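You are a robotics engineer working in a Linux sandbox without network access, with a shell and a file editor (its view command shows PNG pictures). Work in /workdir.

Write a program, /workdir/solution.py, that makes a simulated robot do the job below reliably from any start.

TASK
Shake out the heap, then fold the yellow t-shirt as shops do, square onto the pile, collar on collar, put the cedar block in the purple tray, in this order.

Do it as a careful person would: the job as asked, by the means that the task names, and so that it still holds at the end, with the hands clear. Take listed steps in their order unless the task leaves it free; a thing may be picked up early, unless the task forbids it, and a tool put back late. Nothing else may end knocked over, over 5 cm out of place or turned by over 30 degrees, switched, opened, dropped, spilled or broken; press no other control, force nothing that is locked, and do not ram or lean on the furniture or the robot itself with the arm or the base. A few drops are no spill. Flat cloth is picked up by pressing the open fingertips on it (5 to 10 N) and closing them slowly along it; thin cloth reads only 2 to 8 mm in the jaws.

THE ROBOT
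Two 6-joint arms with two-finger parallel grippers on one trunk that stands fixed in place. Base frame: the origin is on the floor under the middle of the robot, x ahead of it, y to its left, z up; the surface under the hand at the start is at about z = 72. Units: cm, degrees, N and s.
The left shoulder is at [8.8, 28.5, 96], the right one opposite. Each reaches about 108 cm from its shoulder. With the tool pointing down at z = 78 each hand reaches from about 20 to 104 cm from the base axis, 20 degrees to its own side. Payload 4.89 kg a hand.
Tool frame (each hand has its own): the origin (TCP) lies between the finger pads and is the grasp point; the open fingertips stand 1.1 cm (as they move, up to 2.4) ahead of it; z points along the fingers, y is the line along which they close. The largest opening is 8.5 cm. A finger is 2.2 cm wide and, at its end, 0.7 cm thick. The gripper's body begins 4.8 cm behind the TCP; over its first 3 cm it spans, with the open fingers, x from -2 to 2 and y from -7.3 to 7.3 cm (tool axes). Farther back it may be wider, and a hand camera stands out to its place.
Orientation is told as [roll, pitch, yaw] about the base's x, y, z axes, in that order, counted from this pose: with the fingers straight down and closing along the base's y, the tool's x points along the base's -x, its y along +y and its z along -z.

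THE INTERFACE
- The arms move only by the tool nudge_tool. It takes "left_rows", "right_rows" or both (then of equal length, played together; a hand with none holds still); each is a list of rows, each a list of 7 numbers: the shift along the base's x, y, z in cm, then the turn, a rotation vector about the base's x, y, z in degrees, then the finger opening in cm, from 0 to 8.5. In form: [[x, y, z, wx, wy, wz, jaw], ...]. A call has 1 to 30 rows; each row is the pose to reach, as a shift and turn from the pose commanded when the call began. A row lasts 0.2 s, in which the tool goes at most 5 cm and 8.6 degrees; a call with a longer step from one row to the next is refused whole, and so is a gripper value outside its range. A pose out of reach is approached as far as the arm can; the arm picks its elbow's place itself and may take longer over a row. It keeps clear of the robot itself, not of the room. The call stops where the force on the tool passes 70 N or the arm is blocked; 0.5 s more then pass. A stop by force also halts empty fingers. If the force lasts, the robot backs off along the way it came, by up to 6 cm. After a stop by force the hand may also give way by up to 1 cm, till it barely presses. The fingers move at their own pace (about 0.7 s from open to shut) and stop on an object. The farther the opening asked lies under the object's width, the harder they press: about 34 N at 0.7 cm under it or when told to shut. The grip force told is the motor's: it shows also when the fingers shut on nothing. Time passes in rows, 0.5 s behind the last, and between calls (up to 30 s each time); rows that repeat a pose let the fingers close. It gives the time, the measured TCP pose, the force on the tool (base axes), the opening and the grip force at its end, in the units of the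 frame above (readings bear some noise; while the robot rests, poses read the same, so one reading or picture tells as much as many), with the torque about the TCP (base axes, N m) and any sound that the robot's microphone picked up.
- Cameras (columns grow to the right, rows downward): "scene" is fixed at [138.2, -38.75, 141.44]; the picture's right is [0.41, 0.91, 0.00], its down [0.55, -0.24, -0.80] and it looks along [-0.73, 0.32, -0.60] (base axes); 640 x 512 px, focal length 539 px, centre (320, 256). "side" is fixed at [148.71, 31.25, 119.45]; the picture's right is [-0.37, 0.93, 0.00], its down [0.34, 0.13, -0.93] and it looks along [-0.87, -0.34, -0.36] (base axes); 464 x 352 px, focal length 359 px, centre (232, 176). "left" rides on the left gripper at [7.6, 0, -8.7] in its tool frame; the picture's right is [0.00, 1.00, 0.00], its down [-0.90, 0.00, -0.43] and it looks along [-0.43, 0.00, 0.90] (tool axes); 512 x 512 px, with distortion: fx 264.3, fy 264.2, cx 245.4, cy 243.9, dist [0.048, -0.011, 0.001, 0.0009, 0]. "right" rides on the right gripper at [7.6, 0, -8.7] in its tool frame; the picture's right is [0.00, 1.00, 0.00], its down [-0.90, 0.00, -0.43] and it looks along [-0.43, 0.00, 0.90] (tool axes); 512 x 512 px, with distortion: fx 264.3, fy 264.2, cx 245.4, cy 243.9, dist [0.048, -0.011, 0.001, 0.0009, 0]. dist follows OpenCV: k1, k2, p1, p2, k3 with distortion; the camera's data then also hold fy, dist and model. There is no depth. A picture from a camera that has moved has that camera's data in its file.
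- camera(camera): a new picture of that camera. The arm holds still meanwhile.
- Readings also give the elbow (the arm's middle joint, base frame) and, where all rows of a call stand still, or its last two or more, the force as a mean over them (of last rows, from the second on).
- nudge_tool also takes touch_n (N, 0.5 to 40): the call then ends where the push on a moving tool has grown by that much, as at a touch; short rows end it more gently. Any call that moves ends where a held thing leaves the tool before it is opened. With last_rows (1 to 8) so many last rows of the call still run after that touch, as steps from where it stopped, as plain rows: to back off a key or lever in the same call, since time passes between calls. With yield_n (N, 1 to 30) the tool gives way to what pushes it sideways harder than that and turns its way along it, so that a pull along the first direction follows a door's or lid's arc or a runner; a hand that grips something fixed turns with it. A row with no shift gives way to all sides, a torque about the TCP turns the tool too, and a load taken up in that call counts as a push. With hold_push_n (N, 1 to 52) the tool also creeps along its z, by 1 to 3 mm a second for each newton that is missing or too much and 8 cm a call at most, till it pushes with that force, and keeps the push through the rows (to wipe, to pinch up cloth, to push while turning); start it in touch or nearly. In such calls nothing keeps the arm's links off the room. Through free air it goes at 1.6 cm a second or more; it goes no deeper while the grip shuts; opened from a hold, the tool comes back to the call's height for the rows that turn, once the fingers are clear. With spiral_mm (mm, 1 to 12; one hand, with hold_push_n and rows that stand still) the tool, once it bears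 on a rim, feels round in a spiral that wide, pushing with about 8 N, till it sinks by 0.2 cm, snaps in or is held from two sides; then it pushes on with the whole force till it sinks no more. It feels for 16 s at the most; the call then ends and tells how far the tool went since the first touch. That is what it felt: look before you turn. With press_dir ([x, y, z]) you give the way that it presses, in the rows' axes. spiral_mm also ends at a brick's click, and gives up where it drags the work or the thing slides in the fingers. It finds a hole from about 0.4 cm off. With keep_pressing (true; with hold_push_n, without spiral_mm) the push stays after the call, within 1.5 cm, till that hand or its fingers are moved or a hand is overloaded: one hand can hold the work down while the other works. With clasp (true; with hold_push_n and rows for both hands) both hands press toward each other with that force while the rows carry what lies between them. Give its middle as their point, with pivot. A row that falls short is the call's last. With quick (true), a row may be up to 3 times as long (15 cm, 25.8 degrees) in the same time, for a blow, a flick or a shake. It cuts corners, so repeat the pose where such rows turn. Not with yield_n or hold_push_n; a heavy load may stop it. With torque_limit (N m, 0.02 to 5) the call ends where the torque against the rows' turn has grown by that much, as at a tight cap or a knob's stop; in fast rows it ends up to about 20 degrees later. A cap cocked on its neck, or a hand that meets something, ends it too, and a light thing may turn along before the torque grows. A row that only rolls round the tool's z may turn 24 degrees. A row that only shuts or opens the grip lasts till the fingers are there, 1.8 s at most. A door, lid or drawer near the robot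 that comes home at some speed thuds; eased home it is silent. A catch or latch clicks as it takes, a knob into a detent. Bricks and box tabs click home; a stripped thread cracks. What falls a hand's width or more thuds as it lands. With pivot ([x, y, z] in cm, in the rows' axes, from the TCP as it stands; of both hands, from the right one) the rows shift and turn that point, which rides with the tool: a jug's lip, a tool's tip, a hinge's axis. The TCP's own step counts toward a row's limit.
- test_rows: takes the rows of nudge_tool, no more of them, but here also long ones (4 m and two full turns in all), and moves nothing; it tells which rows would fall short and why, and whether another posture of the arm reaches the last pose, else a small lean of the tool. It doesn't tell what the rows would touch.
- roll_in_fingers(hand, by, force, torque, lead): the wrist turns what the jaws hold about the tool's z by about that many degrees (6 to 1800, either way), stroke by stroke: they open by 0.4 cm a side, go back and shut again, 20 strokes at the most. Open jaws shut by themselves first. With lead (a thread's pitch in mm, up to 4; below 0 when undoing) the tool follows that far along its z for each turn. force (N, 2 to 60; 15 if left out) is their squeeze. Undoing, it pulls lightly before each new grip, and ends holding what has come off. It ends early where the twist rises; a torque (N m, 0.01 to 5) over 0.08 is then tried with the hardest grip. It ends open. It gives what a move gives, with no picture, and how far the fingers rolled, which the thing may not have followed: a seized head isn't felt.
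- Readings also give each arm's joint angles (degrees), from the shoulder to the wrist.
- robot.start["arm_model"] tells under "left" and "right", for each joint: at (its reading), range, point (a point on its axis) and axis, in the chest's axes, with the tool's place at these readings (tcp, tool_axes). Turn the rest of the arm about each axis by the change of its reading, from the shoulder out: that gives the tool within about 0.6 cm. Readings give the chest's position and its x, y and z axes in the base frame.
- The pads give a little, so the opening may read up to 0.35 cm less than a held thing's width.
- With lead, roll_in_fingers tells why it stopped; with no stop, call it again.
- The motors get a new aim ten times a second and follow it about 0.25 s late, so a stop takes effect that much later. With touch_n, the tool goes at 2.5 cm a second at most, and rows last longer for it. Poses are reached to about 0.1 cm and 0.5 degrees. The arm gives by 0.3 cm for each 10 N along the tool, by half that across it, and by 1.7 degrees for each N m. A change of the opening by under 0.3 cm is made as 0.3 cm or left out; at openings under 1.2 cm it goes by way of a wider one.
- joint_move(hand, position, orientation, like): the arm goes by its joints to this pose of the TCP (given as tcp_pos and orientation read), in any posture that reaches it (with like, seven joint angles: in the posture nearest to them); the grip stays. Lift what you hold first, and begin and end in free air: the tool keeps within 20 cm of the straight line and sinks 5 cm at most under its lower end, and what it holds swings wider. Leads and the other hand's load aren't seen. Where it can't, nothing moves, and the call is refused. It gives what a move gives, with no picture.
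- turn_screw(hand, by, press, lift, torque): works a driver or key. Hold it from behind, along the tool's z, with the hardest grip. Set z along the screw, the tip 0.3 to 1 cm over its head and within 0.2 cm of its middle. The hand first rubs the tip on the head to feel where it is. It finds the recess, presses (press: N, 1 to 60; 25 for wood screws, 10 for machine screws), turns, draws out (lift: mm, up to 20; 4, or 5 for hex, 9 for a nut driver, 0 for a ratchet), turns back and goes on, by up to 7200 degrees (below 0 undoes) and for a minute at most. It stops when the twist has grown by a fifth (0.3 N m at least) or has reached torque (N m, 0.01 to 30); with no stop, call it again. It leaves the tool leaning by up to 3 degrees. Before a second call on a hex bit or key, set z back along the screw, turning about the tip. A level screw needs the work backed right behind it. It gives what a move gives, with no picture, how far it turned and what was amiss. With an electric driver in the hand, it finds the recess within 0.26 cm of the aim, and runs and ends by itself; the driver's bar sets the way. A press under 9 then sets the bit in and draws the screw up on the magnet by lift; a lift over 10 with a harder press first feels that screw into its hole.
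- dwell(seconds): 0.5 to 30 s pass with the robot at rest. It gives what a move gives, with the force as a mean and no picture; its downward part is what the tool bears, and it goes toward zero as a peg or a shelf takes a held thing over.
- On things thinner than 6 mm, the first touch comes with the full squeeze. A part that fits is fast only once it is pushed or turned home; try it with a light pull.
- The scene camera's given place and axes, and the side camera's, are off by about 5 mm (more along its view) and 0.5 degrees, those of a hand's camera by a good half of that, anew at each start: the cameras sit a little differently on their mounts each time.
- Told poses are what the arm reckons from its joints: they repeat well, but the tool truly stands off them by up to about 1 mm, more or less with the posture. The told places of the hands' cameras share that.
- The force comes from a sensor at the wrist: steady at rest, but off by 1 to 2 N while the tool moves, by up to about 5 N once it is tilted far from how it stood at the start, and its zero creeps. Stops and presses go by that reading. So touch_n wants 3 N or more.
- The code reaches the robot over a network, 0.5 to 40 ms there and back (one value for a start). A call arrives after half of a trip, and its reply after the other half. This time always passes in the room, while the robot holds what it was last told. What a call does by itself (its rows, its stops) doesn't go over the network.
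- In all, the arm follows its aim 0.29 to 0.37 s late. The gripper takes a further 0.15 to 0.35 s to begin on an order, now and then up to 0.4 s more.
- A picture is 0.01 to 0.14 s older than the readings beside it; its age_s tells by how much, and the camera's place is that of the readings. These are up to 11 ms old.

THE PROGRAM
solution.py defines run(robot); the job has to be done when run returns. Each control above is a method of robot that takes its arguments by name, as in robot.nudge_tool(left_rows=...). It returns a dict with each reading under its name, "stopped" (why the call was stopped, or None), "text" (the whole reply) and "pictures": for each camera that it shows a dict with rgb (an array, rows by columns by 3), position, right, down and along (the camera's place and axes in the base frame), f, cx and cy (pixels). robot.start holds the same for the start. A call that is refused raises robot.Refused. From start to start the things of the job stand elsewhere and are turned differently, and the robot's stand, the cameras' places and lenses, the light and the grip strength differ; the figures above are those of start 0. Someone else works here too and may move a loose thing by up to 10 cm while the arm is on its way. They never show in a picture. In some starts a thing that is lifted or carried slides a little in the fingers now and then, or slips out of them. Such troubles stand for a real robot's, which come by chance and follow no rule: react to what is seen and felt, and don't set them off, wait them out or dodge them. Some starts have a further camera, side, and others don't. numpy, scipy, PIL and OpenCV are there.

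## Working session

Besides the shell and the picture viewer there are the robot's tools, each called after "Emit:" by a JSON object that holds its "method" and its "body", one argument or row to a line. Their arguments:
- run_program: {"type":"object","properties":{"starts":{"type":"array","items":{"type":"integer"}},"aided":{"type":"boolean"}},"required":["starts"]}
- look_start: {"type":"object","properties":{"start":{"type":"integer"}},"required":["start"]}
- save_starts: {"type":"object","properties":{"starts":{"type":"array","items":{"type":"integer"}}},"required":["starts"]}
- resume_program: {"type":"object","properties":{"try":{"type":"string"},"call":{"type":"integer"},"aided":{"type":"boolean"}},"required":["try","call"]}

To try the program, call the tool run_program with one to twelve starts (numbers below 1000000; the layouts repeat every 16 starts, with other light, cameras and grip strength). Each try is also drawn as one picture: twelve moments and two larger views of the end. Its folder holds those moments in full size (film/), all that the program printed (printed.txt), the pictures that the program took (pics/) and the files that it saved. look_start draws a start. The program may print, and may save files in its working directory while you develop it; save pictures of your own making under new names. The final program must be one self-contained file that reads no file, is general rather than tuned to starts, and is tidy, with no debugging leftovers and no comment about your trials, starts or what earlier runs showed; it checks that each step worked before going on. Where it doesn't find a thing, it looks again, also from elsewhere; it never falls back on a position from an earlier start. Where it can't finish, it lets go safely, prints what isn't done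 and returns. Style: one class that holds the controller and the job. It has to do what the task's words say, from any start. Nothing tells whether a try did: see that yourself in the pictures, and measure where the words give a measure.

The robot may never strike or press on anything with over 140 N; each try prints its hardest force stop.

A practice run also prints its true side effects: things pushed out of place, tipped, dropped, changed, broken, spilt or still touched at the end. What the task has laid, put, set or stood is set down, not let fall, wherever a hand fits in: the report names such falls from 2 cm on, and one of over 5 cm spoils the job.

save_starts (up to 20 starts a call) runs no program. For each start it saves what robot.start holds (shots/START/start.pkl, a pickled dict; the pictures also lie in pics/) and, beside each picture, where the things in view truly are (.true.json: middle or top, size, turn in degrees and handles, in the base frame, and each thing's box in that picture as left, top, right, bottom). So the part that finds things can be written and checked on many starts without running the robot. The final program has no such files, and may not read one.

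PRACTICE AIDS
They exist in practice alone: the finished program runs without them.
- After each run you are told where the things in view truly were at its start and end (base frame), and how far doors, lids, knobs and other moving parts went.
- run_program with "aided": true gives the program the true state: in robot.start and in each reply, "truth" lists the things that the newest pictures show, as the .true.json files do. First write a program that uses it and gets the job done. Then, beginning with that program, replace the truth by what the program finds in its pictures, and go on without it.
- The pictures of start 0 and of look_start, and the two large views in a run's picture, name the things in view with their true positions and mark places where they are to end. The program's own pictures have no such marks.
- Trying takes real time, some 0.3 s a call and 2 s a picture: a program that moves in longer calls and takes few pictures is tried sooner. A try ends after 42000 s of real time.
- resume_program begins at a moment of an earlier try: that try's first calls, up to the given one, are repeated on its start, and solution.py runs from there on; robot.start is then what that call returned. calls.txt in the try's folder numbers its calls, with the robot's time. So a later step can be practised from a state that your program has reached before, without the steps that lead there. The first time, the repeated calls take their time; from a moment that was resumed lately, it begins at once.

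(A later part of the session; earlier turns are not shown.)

Emit:
{"method": "run_program", "body": {
  "starts": [34,50,66,37,53,69,41,57,73,32,35,43]
}}

```text
start 34: the program ran to its end; ended at 246 s after 125 calls; force stops 0; side effects: none; picture: runs/014_start34/film.png
truly, at the start (base frame, cm): yellow t-shirt middle [68.1, 33.0, 75.2], its own corners (two of the hem, then the upper outer ends) [[68.7, 40.9, 72.1], [68.5, 33.6, 72.1], [57.6, 29.5, 72.1], [76.5, 37.3, 72.1]], the middle of its top edge [64.6, 25.0, 72.5], 21% lying open; cedar block middle [92.2, 31.0, 73.1], turned 110.0 degrees; purple tray top [94.3, -40.0, 72.6], turned 90.0 degrees; folded red t-shirt middle [77.2, -40.5, 75.7], turned 91.0 degrees; folded blue t-shirt middle [77.7, -39.9, 73.6], turned 89.0 degrees; yellow cleaning cloth middle [27.7, 67.7, 88.1], its own corners [[38.1, 75.7, 88.2], [18.4, 76.3, 88.1], [17.7, 60.4, 88.1], [37.3, 59.8, 88.1]], 100% lying open
truly, at the end (base frame, cm): yellow t-shirt middle [79.2, -40.6, 78.2], its own corners (two of the hem, then the upper outer ends) [[71.2, -46.9, 77.1], [72.3, -36.3, 78.4], [77.8, -40.9, 77.8], [75.3, -40.1, 77.3]], the middle of its top edge [66.8, -39.6, 76.9], 30% lying open; cedar block middle [94.8, -40.0, 73.7], turned 90.0 degrees; purple tray top [94.3, -40.0, 72.6], turned 90.0 degrees; yellow cleaning cloth middle [27.7, 67.7, 88.1], its own corners [[38.1, 75.7, 88.2], [18.4, 76.3, 88.1], [17.7, 60.4, 88.1], [37.3, 59.8, 88.1]], 100% lying open

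start 50: the program ran to its end; ended at 247 s after 127 calls; force stops 0; side effects: none; picture: runs/014_start50/film.png
truly, at the start (base frame, cm): yellow t-shirt middle [68.1, 33.0, 75.2], its own corners (two of the hem, then the upper outer ends) [[68.7, 40.9, 72.1], [68.5, 33.6, 72.1], [57.6, 29.5, 72.1], [76.4, 37.4, 72.1]], the middle of its top edge [64.6, 25.0, 72.5], 21% lying open; cedar block middle [92.2, 31.0, 73.1], turned 110.0 degrees; purple tray top [94.3, -40.0, 72.6], turned 90.0 degrees; folded red t-shirt middle [77.2, -40.5, 75.7], turned 91.0 degrees; folded blue t-shirt middle [77.7, -39.9, 73.6], turned 89.0 degrees; order board middle [81.5, -40.0, 73.5], turned 90.0 degrees
truly, at the end (base frame, cm): yellow t-shirt middle [77.1, -41.7, 78.1], its own corners (two of the hem, then the upper outer ends) [[71.3, -49.3, 77.7], [70.9, -37.3, 77.7], [74.5, -45.0, 78.6], [71.2, -39.1, 77.2]], the middle of its top edge [64.9, -43.0, 74.7], 29% lying open; cedar block middle [94.3, -40.1, 73.7], turned 90.0 degrees; purple tray top [94.3, -40.0, 72.6], turned 90.0 degrees; yellow cleaning cloth middle [27.7, 67.8, 88.1], its own corners [[38.1, 75.7, 88.2], [18.4, 76.3, 88.1], [17.6, 60.5, 88.1], [37.3, 59.8, 88.1]], 100% lying open

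start 66: the program ran to its end; ended at 251 s after 126 calls; force stops 0; side effects: none; picture: runs/014_start66/film.png
truly, at the start (base frame, cm): yellow t-shirt middle [68.1, 33.0, 75.2], its own corners (two of the hem, then the upper outer ends) [[68.7, 40.9, 72.1], [68.5, 33.6, 72.1], [57.6, 29.5, 72.1], [76.5, 37.3, 72.1]], the middle of its top edge [64.6, 25.0, 72.5], 21% lying open; cedar block middle [92.2, 31.0, 73.1], turned 110.0 degrees; purple tray top [94.3, -40.0, 72.6], turned 90.0 degrees; yellow cleaning cloth middle [27.7, 67.7, 88.1], its own corners [[38.1, 75.7, 88.2], [18.4, 76.3, 88.1], [17.7, 60.4, 88.1], [37.3, 59.8, 88.1]], 100% lying open
truly, at the end (base frame, cm): yellow t-shirt middle [77.8, -41.3, 78.2], its own corners (two of the hem, then the upper outer ends) [[70.6, -45.1, 77.3], [71.3, -38.7, 77.6], [77.3, -41.5, 78.0], [72.8, -38.2, 78.5]], the middle of its top edge [65.6, -43.8, 77.0], 28% lying open; cedar block middle [94.8, -40.2, 73.7], turned 90.0 degrees; purple tray top [94.3, -40.0, 72.6], turned 90.0 degrees; yellow cleaning cloth middle [27.7, 67.7, 88.1], its own corners [[38.1, 75.7, 88.2], [18.4, 76.3, 88.1], [17.7, 60.4, 88.1], [37.3, 59.8, 88.1]], 100% lying open

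start 37: the program ran to its end; ended at 272 s after 144 calls; force stops 0; side effects: none; picture: runs/014_start37/film.png
truly, at the start (base frame, cm): yellow t-shirt middle [68.9, 38.9, 75.2], its own corners (two of the hem, then the upper outer ends) [[67.5, 46.7, 72.1], [69.1, 39.6, 72.1], [59.6, 32.9, 72.1], [75.9, 45.2, 72.1]], the middle of its top edge [67.5, 30.3, 72.5], 21% lying open; cedar block middle [88.9, 32.3, 73.1], turned 97.0 degrees; purple tray top [94.3, -35.0, 72.6], turned 90.0 degrees; yellow cleaning cloth middle [27.7, 72.7, 88.1], its own corners [[38.1, 80.7, 88.2], [18.4, 81.3, 88.1], [17.7, 65.4, 88.1], [37.3, 64.8, 88.1]], 100% lying open
truly, at the end (base frame, cm): yellow t-shirt middle [78.5, -34.8, 78.3], its own corners (two of the hem, then the upper outer ends) [[70.2, -41.6, 78.2], [71.6, -29.4, 78.3], [76.9, -33.9, 79.1], [74.1, -34.3, 77.4]], the middle of its top edge [66.9, -34.7, 76.9], 29% lying open; cedar block middle [94.6, -35.0, 73.7], turned 90.0 degrees; purple tray top [94.3, -35.0, 72.6], turned 90.0 degrees; yellow cleaning cloth middle [27.7, 72.7, 88.1], its own corners [[38.1, 80.7, 88.2], [18.4, 81.3, 88.1], [17.7, 65.4, 88.1], [37.3, 64.8, 88.1]], 100% lying open

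start 53: the program ran to its end; ended at 395 s after 197 calls; force stops 0; side effects: none; picture: runs/014_start53/film.png
truly, at the start (base frame, cm): yellow t-shirt middle [68.9, 38.9, 75.2], its own corners (two of the hem, then the upper outer ends) [[67.5, 46.7, 72.1], [69.1, 39.6, 72.1], [59.6, 32.9, 72.1], [75.9, 45.2, 72.1]], the middle of its top edge [67.5, 30.3, 72.5], 21% lying open; cedar block middle [88.9, 32.3, 73.1], turned 97.0 degrees; purple tray top [94.3, -35.0, 72.6], turned 90.0 degrees; folded red t-shirt middle [77.2, -35.5, 75.7], turned 91.0 degrees; yellow cleaning cloth middle [27.7, 72.7, 88.1], its own corners [[38.1, 80.7, 88.2], [18.4, 81.3, 88.1], [17.7, 65.4, 88.1], [37.3, 64.8, 88.1]], 100% lying open; folded blue t-shirt middle [77.7, -34.9, 73.6], turned 89.0 degrees
truly, at the end (base frame, cm): yellow t-shirt middle [75.7, -32.3, 78.2], its own corners (two of the hem, then the upper outer ends) [[67.9, -37.0, 77.2], [68.3, -28.5, 77.3], [70.9, -26.9, 78.8], [70.4, -37.3, 77.8]], the middle of its top edge [63.7, -31.0, 75.5], 28% lying open; cedar block middle [93.2, -32.0, 73.7], turned 90.0 degrees; purple tray top [92.9, -31.9, 72.6], turned 90.0 degrees; yellow cleaning cloth middle [27.7, 72.7, 88.1], its own corners [[38.1, 80.7, 88.2], [18.4, 81.3, 88.1], [17.7, 65.4, 88.1], [37.3, 64.8, 88.1]], 100% lying open
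Setback: a side did not fold straight

start 69: the program ran to its end; ended at 249 s after 126 calls; force stops 0; side effects: none; picture: runs/014_start69/film.png
truly, at the start (base frame, cm): yellow t-shirt middle [68.9, 38.9, 75.2], its own corners (two of the hem, then the upper outer ends) [[67.5, 46.7, 72.1], [69.1, 39.6, 72.1], [59.6, 32.9, 72.1], [75.9, 45.2, 72.1]], the middle of its top edge [67.5, 30.3, 72.5], 21% lying open; cedar block middle [88.9, 32.3, 73.1], turned 97.0 degrees; purple tray top [94.3, -35.0, 72.6], turned 90.0 degrees
truly, at the end (base frame, cm): yellow t-shirt middle [79.1, -35.0, 78.5], its own corners (two of the hem, then the upper outer ends) [[70.5, -41.9, 77.0], [72.5, -31.8, 77.9], [78.7, -35.5, 78.2], [76.1, -35.1, 78.1]], the middle of its top edge [67.2, -34.1, 76.9], 27% lying open; cedar block middle [94.4, -35.4, 73.7], turned 90.0 degrees; purple tray top [94.3, -35.0, 72.6], turned 90.0 degrees; yellow cleaning cloth middle [27.7, 72.7, 88.1], its own corners [[38.1, 80.7, 88.2], [18.4, 81.3, 88.1], [17.7, 65.4, 88.1], [37.3, 64.8, 88.1]], 100% lying open

start 41: the program ran to its end; ended at 250 s after 127 calls; force stops 0; side effects: none; picture: runs/014_start41/film.png
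truly, at the start (base frame, cm): yellow t-shirt middle [71.4, 32.4, 75.2], its own corners (two of the hem, then the upper outer ends) [[72.7, 40.3, 72.1], [71.9, 33.0, 72.1], [60.8, 29.6, 72.1], [80.1, 36.2, 72.1]], the middle of its top edge [67.5, 24.7, 72.5], 21% lying open; cedar block middle [95.6, 30.4, 73.1], turned 71.0 degrees; purple tray top [98.0, -40.4, 72.6], turned 89.0 degrees; yellow cleaning cloth middle [32.7, 67.7, 88.1], its own corners [[43.1, 75.7, 88.2], [23.4, 76.3, 88.1], [22.7, 60.4, 88.1], [42.3, 59.8, 88.1]], 100% lying open
truly, at the end (base frame, cm): yellow t-shirt middle [81.8, -40.7, 78.3], its own corners (two of the hem, then the upper outer ends) [[74.2, -45.5, 77.3], [76.0, -36.2, 77.3], [81.5, -37.5, 77.3], [78.0, -38.4, 78.0]], the middle of its top edge [68.6, -42.2, 76.1], 30% lying open; cedar block middle [98.4, -40.3, 73.7], turned 89.0 degrees; purple tray top [98.0, -40.4, 72.6], turned 89.0 degrees; yellow cleaning cloth middle [32.7, 67.7, 88.1], its own corners [[43.1, 75.7, 88.2], [23.4, 76.3, 88.1], [22.7, 60.4, 88.1], [42.3, 59.8, 88.1]], 100% lying open

start 57: the program ran to its end; ended at 149 s after 77 calls; force stops 0; side effects: none; picture: runs/014_start57/film.png
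truly, at the start (base frame, cm): yellow t-shirt middle [71.4, 32.4, 75.2], its own corners (two of the hem, then the upper outer ends) [[72.7, 40.3, 72.1], [71.9, 33.0, 72.1], [60.8, 29.6, 72.1], [80.1, 36.2, 72.1]], the middle of its top edge [67.5, 24.7, 72.5], 21% lying open; cedar block middle [95.6, 30.4, 73.1], turned 71.0 degrees; purple tray top [98.0, -40.4, 72.6], turned 89.0 degrees; yellow cleaning cloth middle [32.7, 67.7, 88.1], its own corners [[43.1, 75.7, 88.2], [23.4, 76.3, 88.1], [22.7, 60.4, 88.1], [42.3, 59.8, 88.1]], 100% lying open
truly, at the end (base frame, cm): yellow t-shirt middle [64.8, -0.7, 72.6], its own corners (two of the hem, then the upper outer ends) [[42.6, -13.0, 72.9], [43.3, 4.3, 73.3], [71.2, 12.2, 74.2], [76.4, -22.3, 72.5]], the middle of its top edge [85.3, 1.3, 72.2], 76% lying open; cedar block middle [95.6, 30.4, 73.1], turned 71.0 degrees; purple tray top [98.0, -40.4, 72.6], turned 89.0 degrees; yellow cleaning cloth middle [32.7, 67.7, 88.1], its own corners [[43.1, 75.7, 88.2], [23.4, 76.3, 88.1], [22.7, 60.4, 88.1], [42.3, 59.8, 88.1]], 100% lying open
Setback: a side did not fold straight
Setback: the pile is not to be seen
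Not done: fold the shirt onto the pile
Not done: put the block in the tray

start 73: the program ran to its end; ended at 249 s after 129 calls; force stops 0; side effects: none; picture: runs/014_start73/film.png
truly, at the start (base frame, cm): yellow t-shirt middle [71.4, 32.4, 75.2], its own corners (two of the hem, then the upper outer ends) [[72.7, 40.3, 72.1], [71.9, 33.0, 72.1], [60.8, 29.6, 72.1], [80.1, 36.2, 72.1]], the middle of its top edge [67.5, 24.7, 72.5], 21% lying open; cedar block middle [95.6, 30.4, 73.1], turned 71.0 degrees; purple tray top [98.0, -40.4, 72.6], turned 89.0 degrees; folded red t-shirt middle [80.8, -40.5, 75.7], turned 90.0 degrees; folded blue t-shirt middle [81.4, -39.9, 73.6], turned 87.0 degrees
truly, at the end (base frame, cm): yellow t-shirt middle [81.1, -42.0, 78.1], its own corners (two of the hem, then the upper outer ends) [[74.3, -45.7, 77.7], [75.0, -37.4, 77.4], [77.5, -39.7, 77.2], [75.4, -43.4, 78.4]], the middle of its top edge [68.5, -45.7, 75.7], 31% lying open; cedar block middle [98.4, -40.6, 73.7], turned 90.0 degrees; purple tray top [98.0, -40.4, 72.6], turned 89.0 degrees; yellow cleaning cloth middle [32.7, 67.7, 88.1], its own corners [[43.1, 75.7, 88.2], [23.4, 76.3, 88.1], [22.7, 60.4, 88.1], [42.3, 59.8, 88.1]], 100% lying open

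start 32: the program ran to its end; ended at 418 s after 219 calls; force stops 0; side effects: none; picture: runs/014_start32/film.png
truly, at the start (base frame, cm): yellow t-shirt middle [60.6, 37.8, 75.2], its own corners (two of the hem, then the upper outer ends) [[57.6, 45.2, 72.1], [60.7, 38.6, 72.1], [52.8, 30.0, 72.1], [66.1, 45.5, 72.1]], the middle of its top edge [61.1, 29.1, 72.5], 20% lying open; cedar block middle [82.2, 29.1, 73.1], turned 70.0 degrees; purple tray top [84.3, -40.0, 72.6], turned 90.0 degrees; folded red t-shirt middle [67.2, -40.5, 75.7], turned 91.0 degrees
truly, at the end (base frame, cm): yellow t-shirt middle [68.1, -39.8, 78.1], its own corners (two of the hem, then the upper outer ends) [[60.4, -45.2, 78.0], [62.6, -35.6, 78.5], [65.8, -34.3, 79.1], [63.1, -43.3, 78.0]], the middle of its top edge [55.8, -38.3, 76.8], 28% lying open; cedar block middle [84.2, -39.8, 73.7], turned 90.0 degrees; purple tray top [84.3, -40.0, 72.6], turned 90.0 degrees; folded red t-shirt middle [67.2, -40.5, 75.7], turned 91.0 degrees; yellow cleaning cloth middle [17.7, 67.7, 88.1], its own corners [[28.1, 75.7, 88.2], [8.4, 76.3, 88.1], [7.7, 60.4, 88.1], [27.3, 59.8, 88.1]], 100% lying open; folded blue t-shirt middle [67.7, -39.9, 73.6], turned 89.0 degrees; order board middle [71.5, -40.0, 73.5], turned 90.0 degrees
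Setback: a side did not fold straight

start 35: the program ran to its end; ended at 205 s after 106 calls; force stops 0; side effects: none; picture: runs/014_start35/film.png
truly, at the start (base frame, cm): yellow t-shirt middle [64.2, -18.2, 75.2], its own corners (two of the hem, then the upper outer ends) [[62.5, -25.9, 72.1], [63.7, -18.7, 72.1], [75.0, -16.1, 72.1], [55.3, -21.4, 72.1]], the middle of its top edge [68.7, -10.7, 72.5], 21% lying open; cedar block middle [37.6, -9.8, 73.1], turned -61.0 degrees; purple tray top [37.6, 60.1, 72.6], turned -90.0 degrees; folded red t-shirt middle [54.7, 60.6, 75.7], turned -89.0 degrees
truly, at the end (base frame, cm): yellow t-shirt middle [52.1, 59.3, 78.0], its own corners (two of the hem, then the upper outer ends) [[60.2, 65.1, 77.3], [59.3, 53.9, 78.1], [56.9, 55.1, 77.8], [54.7, 63.9, 78.1]], the middle of its top edge [64.2, 59.3, 76.9], 28% lying open; cedar block middle [37.4, 60.3, 73.7], turned -90.0 degrees; purple tray top [37.6, 60.1, 72.6], turned -90.0 degrees; folded red t-shirt middle [54.7, 60.6, 75.7], turned -89.0 degrees; order board middle [50.4, 60.1, 73.5], turned -90.0 degrees; folded blue t-shirt middle [54.1, 60.0, 73.6], turned -91.0 degrees

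start 43: the program ran to its end; ended at 246 s after 128 calls; force stops 0; side effects: none; picture: runs/014_start43/film.png
truly, at the start (base frame, cm): yellow t-shirt middle [89.3, -43.6, 75.2], its own corners (two of the hem, then the upper outer ends) [[88.3, -51.5, 72.1], [88.9, -44.2, 72.1], [99.9, -40.6, 72.1], [80.8, -47.6, 72.1]], the middle of its top edge [93.1, -35.8, 72.5], 21% lying open; cedar block middle [61.0, -32.3, 73.1], turned -100.0 degrees; purple tray top [60.9, 35.3, 72.6], turned -91.0 degrees; folded red t-shirt middle [78.0, 35.6, 75.7], turned -89.0 degrees; order board middle [73.7, 35.2, 73.5], turned -91.0 degrees; folded blue t-shirt middle [77.4, 35.0, 73.6], turned -92.0 degrees
truly, at the end (base frame, cm): yellow t-shirt middle [76.3, 35.3, 78.1], its own corners (two of the hem, then the upper outer ends) [[85.2, 41.8, 77.8], [82.5, 30.6, 78.9], [80.9, 29.7, 78.6], [81.3, 38.2, 78.7]], the middle of its top edge [87.9, 34.9, 76.9], 29% lying open; cedar block middle [61.0, 34.7, 73.7], turned -90.0 degrees; purple tray top [60.9, 35.3, 72.6], turned -91.0 degrees; order board middle [73.7, 35.2, 73.5], turned -91.0 degrees
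```

```bash
cd /workdir; for s in 34 50 66 37 53 69 41 57 73 32 35 43; do echo "== $s"; grep -E "BACK|package|short|open|on pile|DOUBT|SETBACK| side |!" runs/014_start$s/log.txt | cut -c1-260; done; python dev/fin.py 014 300 6 "on pile:0:0" 34 50 66 37 53 69 41 73 32 35 43
```

```text
== 34
[    0   0.0] BACK 90
[ 1272 131.0] side [42.1, -0.9, 4.8] [9.0, 9.2, 9.5, 9.6, 9.7, 9.8, 9.8, 9.9, 9.8, 9.7, 9.7, 9.7, 9.6, 9.6, 9.6, 9.4, 9.3, 9.4, 9.3, 9.2, 9.1, 8.9, 8.8, 8.9, 8.8]
[ 1397 146.6] side [42.2, -1.6, 6.2] [9.0, 9.0, 9.1, 9.1, 9.1, 9.1, 9.1, 9.2, 9.2, 9.2, 9.2, 9.2, 9.2, 9.1, 9.1, 9.1, 9.1, 9.2, 9.2, 9.4, 9.5, 9.6, 9.6, 9.7, 9.6]
[ 1538 168.8] package [73.6, 1.9, -175.6] [22.2, 20.1] 0.07
[ 1538 168.8] short [0.0, 0.0] spots [7.6, -8.2] [7.6, 8.2]
[ 1538 168.8] short [0.0, 0.0] spots [7.6, -8.2] [7.6, 8.2]
[ 1538 168.8] short [0.0, 0.0] spots [7.6, -8.2] [7.6, 8.2]
[ 1539 168.8] open [0, 0, 0, 0, 0, 0, 0, 0, 0, 0, 0, 0, 0]
[ 1855 196.7] on pile [-0.2, 0.3] -1.92 [24.3, 20.3] 0.11 [[0.6, 0.4], [-0.1, 0.6], [0.3, 1.2], [1.0, -0.2]]
== 50
[    0   0.0] BACK 12
[ 1322 134.5] side [42.5, 1.2, -0.8] [8.8, 8.9, 8.9, 8.9, 9.2, 8.9, 9.0, 9.0, 9.0, 9.0, 9.0, 9.1, 9.1, 9.1, 8.9, 8.9, 8.9, 8.9, 8.7, 8.7, 9.0, 9.0, 8.8, 8.8, 8.8]
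[ 1431 150.2] side [42.1, 1.0, -2.1] [9.0, 8.9, 9.1, 9.0, 9.0, 9.1, 9.1, 9.1, 9.0, 9.2, 9.2, 9.1, 9.1, 9.2, 9.2, 9.1, 9.1, 9.0, 9.2, 9.2, 9.4, 9.3, 9.5, 9.5, 9.2]
[ 1570 172.0] package [74.0, -0.2, -181.6] [22.6, 19.6] 0.08
[ 1570 172.0] short [0.0, 0.0] spots [7.7, -7.9] [7.7, 8.0]
[ 1570 172.0] short [0.0, 0.0] spots [7.7, -7.9] [7.7, 8.0]
[ 1570 172.0] short [0.0, 0.0] spots [7.7, -7.9] [7.7, 8.0]
[ 1570 172.0] open [0, 0, 0, 0, 0, 0, 2, 2, 2, 2, 2, 2, 2]
[ 1880 199.1] on pile [1.5, 1.4] 3.45 [23.8, 20.7] 0.12 [[1.2, 2.8], [2.4, -1.4], [-0.6, 1.3], [-1.8, -0.0]]
[ 1880 199.1] DOUBT the shirt does not lie neatly on the pile
== 66
[    0   0.0] BACK 25
[ 1346 136.8] side [42.7, 1.4, -0.3] [8.6, 8.6, 8.6, 8.6, 8.6, 8.6, 8.6, 8.6, 8.9, 8.9, 8.9, 8.9, 8.9, 8.9, 8.9, 8.9, 8.7, 8.7, 8.7, 8.7, 8.7, 8.5, 8.5, 8.5, 8.5]
[ 1469 153.3] side [42.7, 0.9, 0.7] [8.4, 8.5, 8.7, 8.7, 9.0, 9.0, 9.1, 9.1, 9.1, 9.1, 9.1, 9.2, 9.2, 9.2, 9.2, 9.2, 9.2, 9.3, 9.3, 9.6, 9.6, 9.8, 9.9, 9.6, 9.1]
[ 1622 174.1] package [74.4, 1.0, -181.4] [21.4, 19.4] 0.08
[ 1622 174.1] short [0.0, 0.0] spots [7.1, -7.8] [7.1, 7.6]
[ 1622 174.1] short [0.0, 0.0] spots [7.1, -7.8] [7.1, 7.6]
[ 1622 174.1] short [0.0, 0.0] spots [7.1, -7.8] [7.1, 7.6]
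[ 1622 174.1] open [0, 0, 0, 0, 0, 0, 0, 0, 0, 0, 0, 2, 2]
[ 1928 200.1] on pile [1.1, 1.1] 2.09 [23.9, 19.0] 0.12 [[1.4, 1.7], [2.1, -1.4], [-0.2, 0.8], [-0.9, -0.5]]
== 37
[    0   0.0] BACK 90
[ 1341 131.5] side [42.5, 3.8, -0.9] [8.5, 8.8, 8.8, 8.8, 8.8, 8.9, 8.9, 8.9, 8.9, 9.0, 9.0, 9.0, 9.0, 9.1, 9.1, 9.1, 8.9, 8.9, 8.9, 8.9, 9.0, 9.0, 8.8, 8.8, 8.8]
[ 1464 148.9] side [42.2, 3.3, -0.6] [8.8, 8.8, 8.8, 9.0, 9.0, 9.0, 9.2, 9.2, 9.2, 9.2, 9.2, 9.1, 9.1, 9.1, 9.1, 9.1, 8.8, 8.8, 8.8, 8.8, 8.8, 9.0, 9.0, 9.0, 8.9]
[ 1612 170.6] package [74.0, 3.3, -179.7] [21.5, 19.1] 0.04
[ 1612 170.6] short [0.0, 0.0] spots [7.6, -7.7] [7.6, 7.7]
[ 1612 170.6] short [0.0, 0.0] spots [7.6, -7.7] [7.6, 7.7]
[ 1612 170.6] short [0.0, 0.0] spots [7.6, -7.7] [7.6, 7.7]
[ 1612 170.6] open [0, 0, 0, 0, 0, 0, 0, 0, 0, 0, 0, 0, 0]
[ 1908 197.4] on pile [-0.2, -0.5] -4.39 [23.1, 20.8] 0.13 [[0.8, -0.5], [-0.8, 2.3], [-0.4, 1.2], [1.2, 0.5]]
== 53
[    0   0.0] BACK 12
[ 1573 160.7] side [46.0, 3.9, 11.5] [8.9, 8.9, 9.0, 9.1, 9.1, 9.2, 9.3, 9.3, 9.3, 9.4, 9.4, 9.3, 9.3, 9.3, 9.1, 9.1, 9.7, 10.4, 10.3, 9.8, 9.1, 8.7, 8.1, 7.6, 7.3]
[ 1573 160.7] SETBACK a side did not fold straight
[ 1724 188.2]     ! left hand out of reach, approached as far as the arm can: row 6 (row 6: the arm would meet the other arm; short by 0.4 cm and 0.0 degrees)
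[ 2248 279.6] side [42.8, 3.9, -1.4] [8.7, 8.8, 8.8, 8.8, 8.9, 8.9, 8.9, 9.0, 9.0, 9.0, 9.1, 9.1, 9.2, 9.2, 9.2, 9.0, 9.0, 8.8, 8.9, 8.9, 8.7, 8.5, 8.5, 8.3, 8.3]
[ 2334 296.2] side [42.6, 3.7, -1.0] [8.9, 8.8, 8.8, 8.8, 8.5, 8.7, 8.7, 8.9, 8.9, 8.9, 8.8, 8.8, 8.8, 8.8, 8.7, 8.7, 8.4, 8.4, 8.4, 8.6, 8.6, 8.5, 8.5, 8.5, 8.7]
[ 2446 319.4] package [73.7, 3.1, -181.2] [22.3, 18.1] 0.06
[ 2446 319.4] short [0.0, 0.0] spots [8.0, -7.2] [8.0, 7.2]
[ 2446 319.4] short [0.0, 0.0] spots [8.0, -7.2] [8.0, 7.2]
[ 2446 319.4] short [0.0, 0.0] spots [8.0, -7.2] [8.0, 7.2]
[ 2446 319.4] open [0, 0, 0, 0, 0, 0, 0, 0, 0, 0, 0, 0, 2]
[ 2665 345.8] on pile [1.0, 0.2] -2.86 [23.3, 19.0] 0.11 [[1.8, -0.3], [0.8, 0.4], [-1.2, 0.8], [-0.3, -0.8]]
== 69
[    0   0.0] BACK 25
[ 1324 134.7] side [42.3, 2.5, -0.2] [9.0, 9.0, 9.0, 9.0, 9.0, 9.0, 9.0, 9.0, 9.1, 9.1, 8.8, 8.8, 8.8, 8.8, 8.8, 8.8, 8.8, 8.8, 8.8, 8.9, 8.9, 8.9, 8.9, 8.9, 8.9]
[ 1446 150.9] side [42.2, 2.1, 0.7] [9.1, 9.1, 9.1, 9.4, 9.4, 9.4, 9.5, 9.5, 9.2, 9.3, 9.3, 9.3, 9.3, 9.6, 9.3, 9.4, 9.4, 9.4, 9.4, 9.4, 9.5, 9.7, 9.7, 9.8, 9.8]
[ 1586 171.5] package [74.4, 2.2, -180.1] [21.8, 19.5] 0.05
[ 1586 171.5] short [0.0, 0.0] spots [7.9, -7.9] [7.9, 7.7]
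[ 1586 171.5] short [0.0, 0.0] spots [7.9, -7.9] [7.9, 7.7]
[ 1586 171.5] short [0.0, 0.0] spots [7.9, -7.9] [7.9, 7.7]
[ 1586 171.5] open [0, 0, 0, 0, 0, 0, 0, 0, 0, 0, 0, 0, 0]
[ 1909 199.5] on pile [-0.7, -0.3] -0.94 [23.8, 18.8] 0.11 [[-0.2, -0.7], [-0.5, 0.3], [0.8, -0.3], [1.1, -0.1]]
== 41
[    0   0.0] BACK 90
[ 1346 133.2] side [42.1, 1.7, -1.1] [8.9, 8.9, 9.0, 9.0, 9.0, 9.1, 9.1, 9.1, 9.1, 8.9, 9.0, 9.0, 8.8, 8.8, 8.8, 8.8, 8.6, 8.7, 8.9, 9.0, 9.0, 9.3, 9.3, 9.1, 9.1]
[ 1484 150.4] side [41.9, 1.5, -1.0] [8.7, 8.7, 8.9, 8.9, 9.1, 9.1, 9.0, 9.3, 9.2, 9.2, 9.2, 9.2, 9.4, 9.3, 9.3, 9.3, 9.0, 9.0, 9.2, 9.2, 9.2, 9.1, 9.1, 9.1, 8.8]
[ 1645 173.0] package [73.1, 0.9, -179.9] [22.3, 18.8] 0.05
[ 1645 173.0] short [0.0, 0.0] spots [7.7, -7.6] [7.7, 7.6]
[ 1645 173.0] short [0.0, 0.0] spots [7.7, -7.6] [7.7, 7.6]
[ 1646 173.0] short [0.0, 0.0] spots [7.7, -7.6] [7.7, 7.6]
[ 1646 173.0] open [0, 0, 0, 0, 0, 0, 0, 0, 0, 0, 0, 2, 2]
[ 1941 200.4] on pile [1.1, 0.8] 4.12 [24.6, 19.4] 0.07 [[1.0, 1.7], [2.4, -1.6], [0.3, -0.0], [-1.1, 0.2]]
== 57
[    0   0.0] BACK 12
[ 1337 133.5] side [42.6, 2.2, -1.0] [8.6, 8.6, 8.7, 8.9, 9.0, 9.0, 9.0, 9.3, 9.3, 9.3, 9.4, 9.4, 9.4, 9.2, 9.2, 10.0, 11.5, 11.8, 11.8, 10.3, 9.6, 8.9, 8.7, 8.7, 8.7]
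[ 1337 133.5] SETBACK a side did not fold straight
[ 1352 146.0] SETBACK the pile is not to be seen
== 73
[    0   0.0] BACK 25
[ 1334 135.1] side [42.3, 0.8, 0.9] [8.5, 8.7, 8.9, 8.9, 8.9, 8.9, 8.8, 8.8, 8.8, 8.8, 8.7, 9.0, 8.9, 8.7, 8.6, 8.6, 8.8, 8.6, 8.8, 8.8, 8.8, 8.7, 8.9, 8.9, 8.7]
[ 1462 151.9] side [42.0, 0.4, 1.2] [8.5, 8.8, 8.8, 8.9, 8.9, 9.2, 9.2, 9.2, 9.3, 9.3, 9.3, 9.4, 9.4, 9.4, 9.5, 9.2, 9.0, 8.8, 9.1, 9.4, 9.4, 9.4, 9.5, 9.3, 9.5]
[ 1591 172.8] package [73.4, 0.8, -177.1] [22.7, 19.6] 0.08
[ 1591 172.8] short [0.0, 0.0] spots [7.7, -7.8] [7.7, 7.9]
[ 1591 172.8] short [0.0, 0.0] spots [7.7, -7.8] [7.7, 7.9]
[ 1591 172.8] short [0.0, 0.0] spots [7.7, -7.8] [7.7, 7.9]
[ 1591 172.8] open [0, 0, 0, 0, 0, 0, 0, 0, 0, 2, 2, 2, 2]
[ 1908 199.5] on pile [1.3, 1.1] 7.49 [24.0, 20.5] 0.14 [[0.5, 3.4], [3.2, -2.0], [0.6, 0.2], [-2.1, 1.1]]
[ 1908 199.5] DOUBT the shirt does not lie neatly on the pile
== 32
[    0   0.0] BACK 90
[ 1347 129.6] side [41.8, -0.1, 1.5] [8.8, 8.8, 9.0, 9.0, 8.9, 8.9, 9.1, 9.0, 9.0, 9.0, 8.9, 8.9, 9.1, 9.1, 8.8, 8.5, 8.2, 8.4, 8.6, 8.6, 8.5, 8.0, 7.7, 6.9, 6.4]
[ 1347 129.6] SETBACK a side did not fold straight
[ 2255 278.1] side [41.7, 2.0, -1.4] [8.5, 8.8, 8.9, 8.9, 9.2, 9.2, 9.3, 9.3, 9.1, 9.1, 9.1, 8.9, 9.0, 9.0, 8.8, 8.8, 8.9, 8.9, 8.9, 8.7, 9.0, 9.0, 8.8, 8.9, 8.7]
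[ 2343 294.6] side [42.0, 1.4, -0.8] [8.8, 8.8, 8.8, 8.8, 8.8, 8.7, 8.7, 8.7, 8.7, 8.7, 8.6, 8.9, 8.8, 8.8, 8.8, 8.8, 8.8, 8.7, 8.7, 8.7, 8.7, 8.9, 8.9, 8.9, 8.8]
[ 2442 315.8] package [72.9, 1.0, -181.9] [22.6, 18.1] 0.06
[ 2442 315.8] short [0.0, 0.0] spots [7.8, -7.2] [7.8, 7.2]
[ 2442 315.8] short [0.0, 0.0] spots [7.8, -7.2] [7.8, 7.2]
[ 2442 315.8] short [0.0, 0.0] spots [7.8, -7.2] [7.8, 7.2]
[ 2442 315.8] open [0, 0, 0, 0, 0, 0, 0, 0, 0, 0, 0, 0, 0]
[ 2720 343.8] on pile [0.4, -0.2] -3.09 [23.4, 19.0] 0.08 [[1.1, -1.0], [0.0, 0.7], [-0.8, 0.2], [0.2, -0.6]]
== 35
[    0   0.0] BACK 90
[ 1151 115.2] side [87.1, -1.2, -180.0] [8.8, 8.8, 8.8, 9.0, 9.0, 9.0, 9.0, 9.0, 9.3, 9.0, 9.3, 9.3, 9.3, 9.0, 9.0, 9.0, 9.0, 8.8, 8.8, 8.8, 9.0, 9.0, 9.0, 8.7, 8.7]
[ 1272 130.1] side [87.3, -0.7, -178.8] [8.5, 8.5, 8.6, 8.6, 8.6, 8.7, 8.7, 8.7, 8.8, 8.8, 8.8, 8.6, 8.6, 8.7, 8.7, 8.5, 8.5, 8.5, 8.6, 8.6, 8.6, 8.7, 8.4, 8.5, 8.5]
[ 1428 151.5] package [55.7, -1.0, 0.9] [22.2, 17.8] 0.05
[ 1428 151.5] short [-1.9, -2.0] spots [8.0, 7.1] [8.0, -7.1]
[ 1428 151.5] short [-1.9, -2.0] spots [8.0, 7.1] [8.0, -7.1]
[ 1428 151.5] short [-1.9, -2.0] spots [8.0, 7.1] [8.0, -7.1]
[ 1428 151.5] open [0, 0, 0, 0, 0, 0, 0, 0, 0, 0, 0, 0, 0]
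[ 1740 179.3] on pile [-1.1, -1.1] -2.16 [23.1, 18.3] 0.07 [[-0.5, -1.9], [-1.2, 1.2], [1.0, -1.0], [1.7, 0.4]]
== 43
[    0   0.0] BACK 90
[ 1351 136.5] side [92.5, -4.3, 178.8] [9.3, 9.3, 9.6, 9.7, 9.7, 9.7, 9.7, 9.8, 9.8, 9.8, 9.9, 9.7, 9.7, 9.7, 9.7, 9.5, 9.3, 9.3, 9.1, 9.1, 8.9, 9.0, 9.0, 8.8, 8.6]
[ 1473 152.0] side [92.5, -4.6, 179.3] [8.5, 8.7, 8.7, 8.7, 8.7, 8.9, 8.9, 8.9, 8.9, 8.9, 8.9, 8.8, 8.8, 8.8, 8.8, 8.8, 8.7, 8.7, 8.7, 8.7, 8.7, 8.7, 8.6, 8.6, 8.6]
[ 1620 174.0] package [60.7, -3.9, 0.1] [23.0, 18.8] 0.1
[ 1620 174.0] short [0.0, 0.0] spots [7.4, 7.6] [7.4, -7.3]
[ 1620 174.0] short [0.0, 0.0] spots [7.4, 7.6] [7.4, -7.3]
[ 1620 174.0] short [0.0, 0.0] spots [7.4, 7.6] [7.4, -7.3]
[ 1620 174.0] open [0, 0, 0, 0, 0, 0, 0, 0, 0, 0, 0, 0, 0]
[ 1964 201.6] on pile [-0.7, 0.2] 1.31 [23.4, 19.4] 0.12 [[-0.5, 0.7], [-0.0, -0.2], [1.3, 0.1], [0.8, 0.3]]
```

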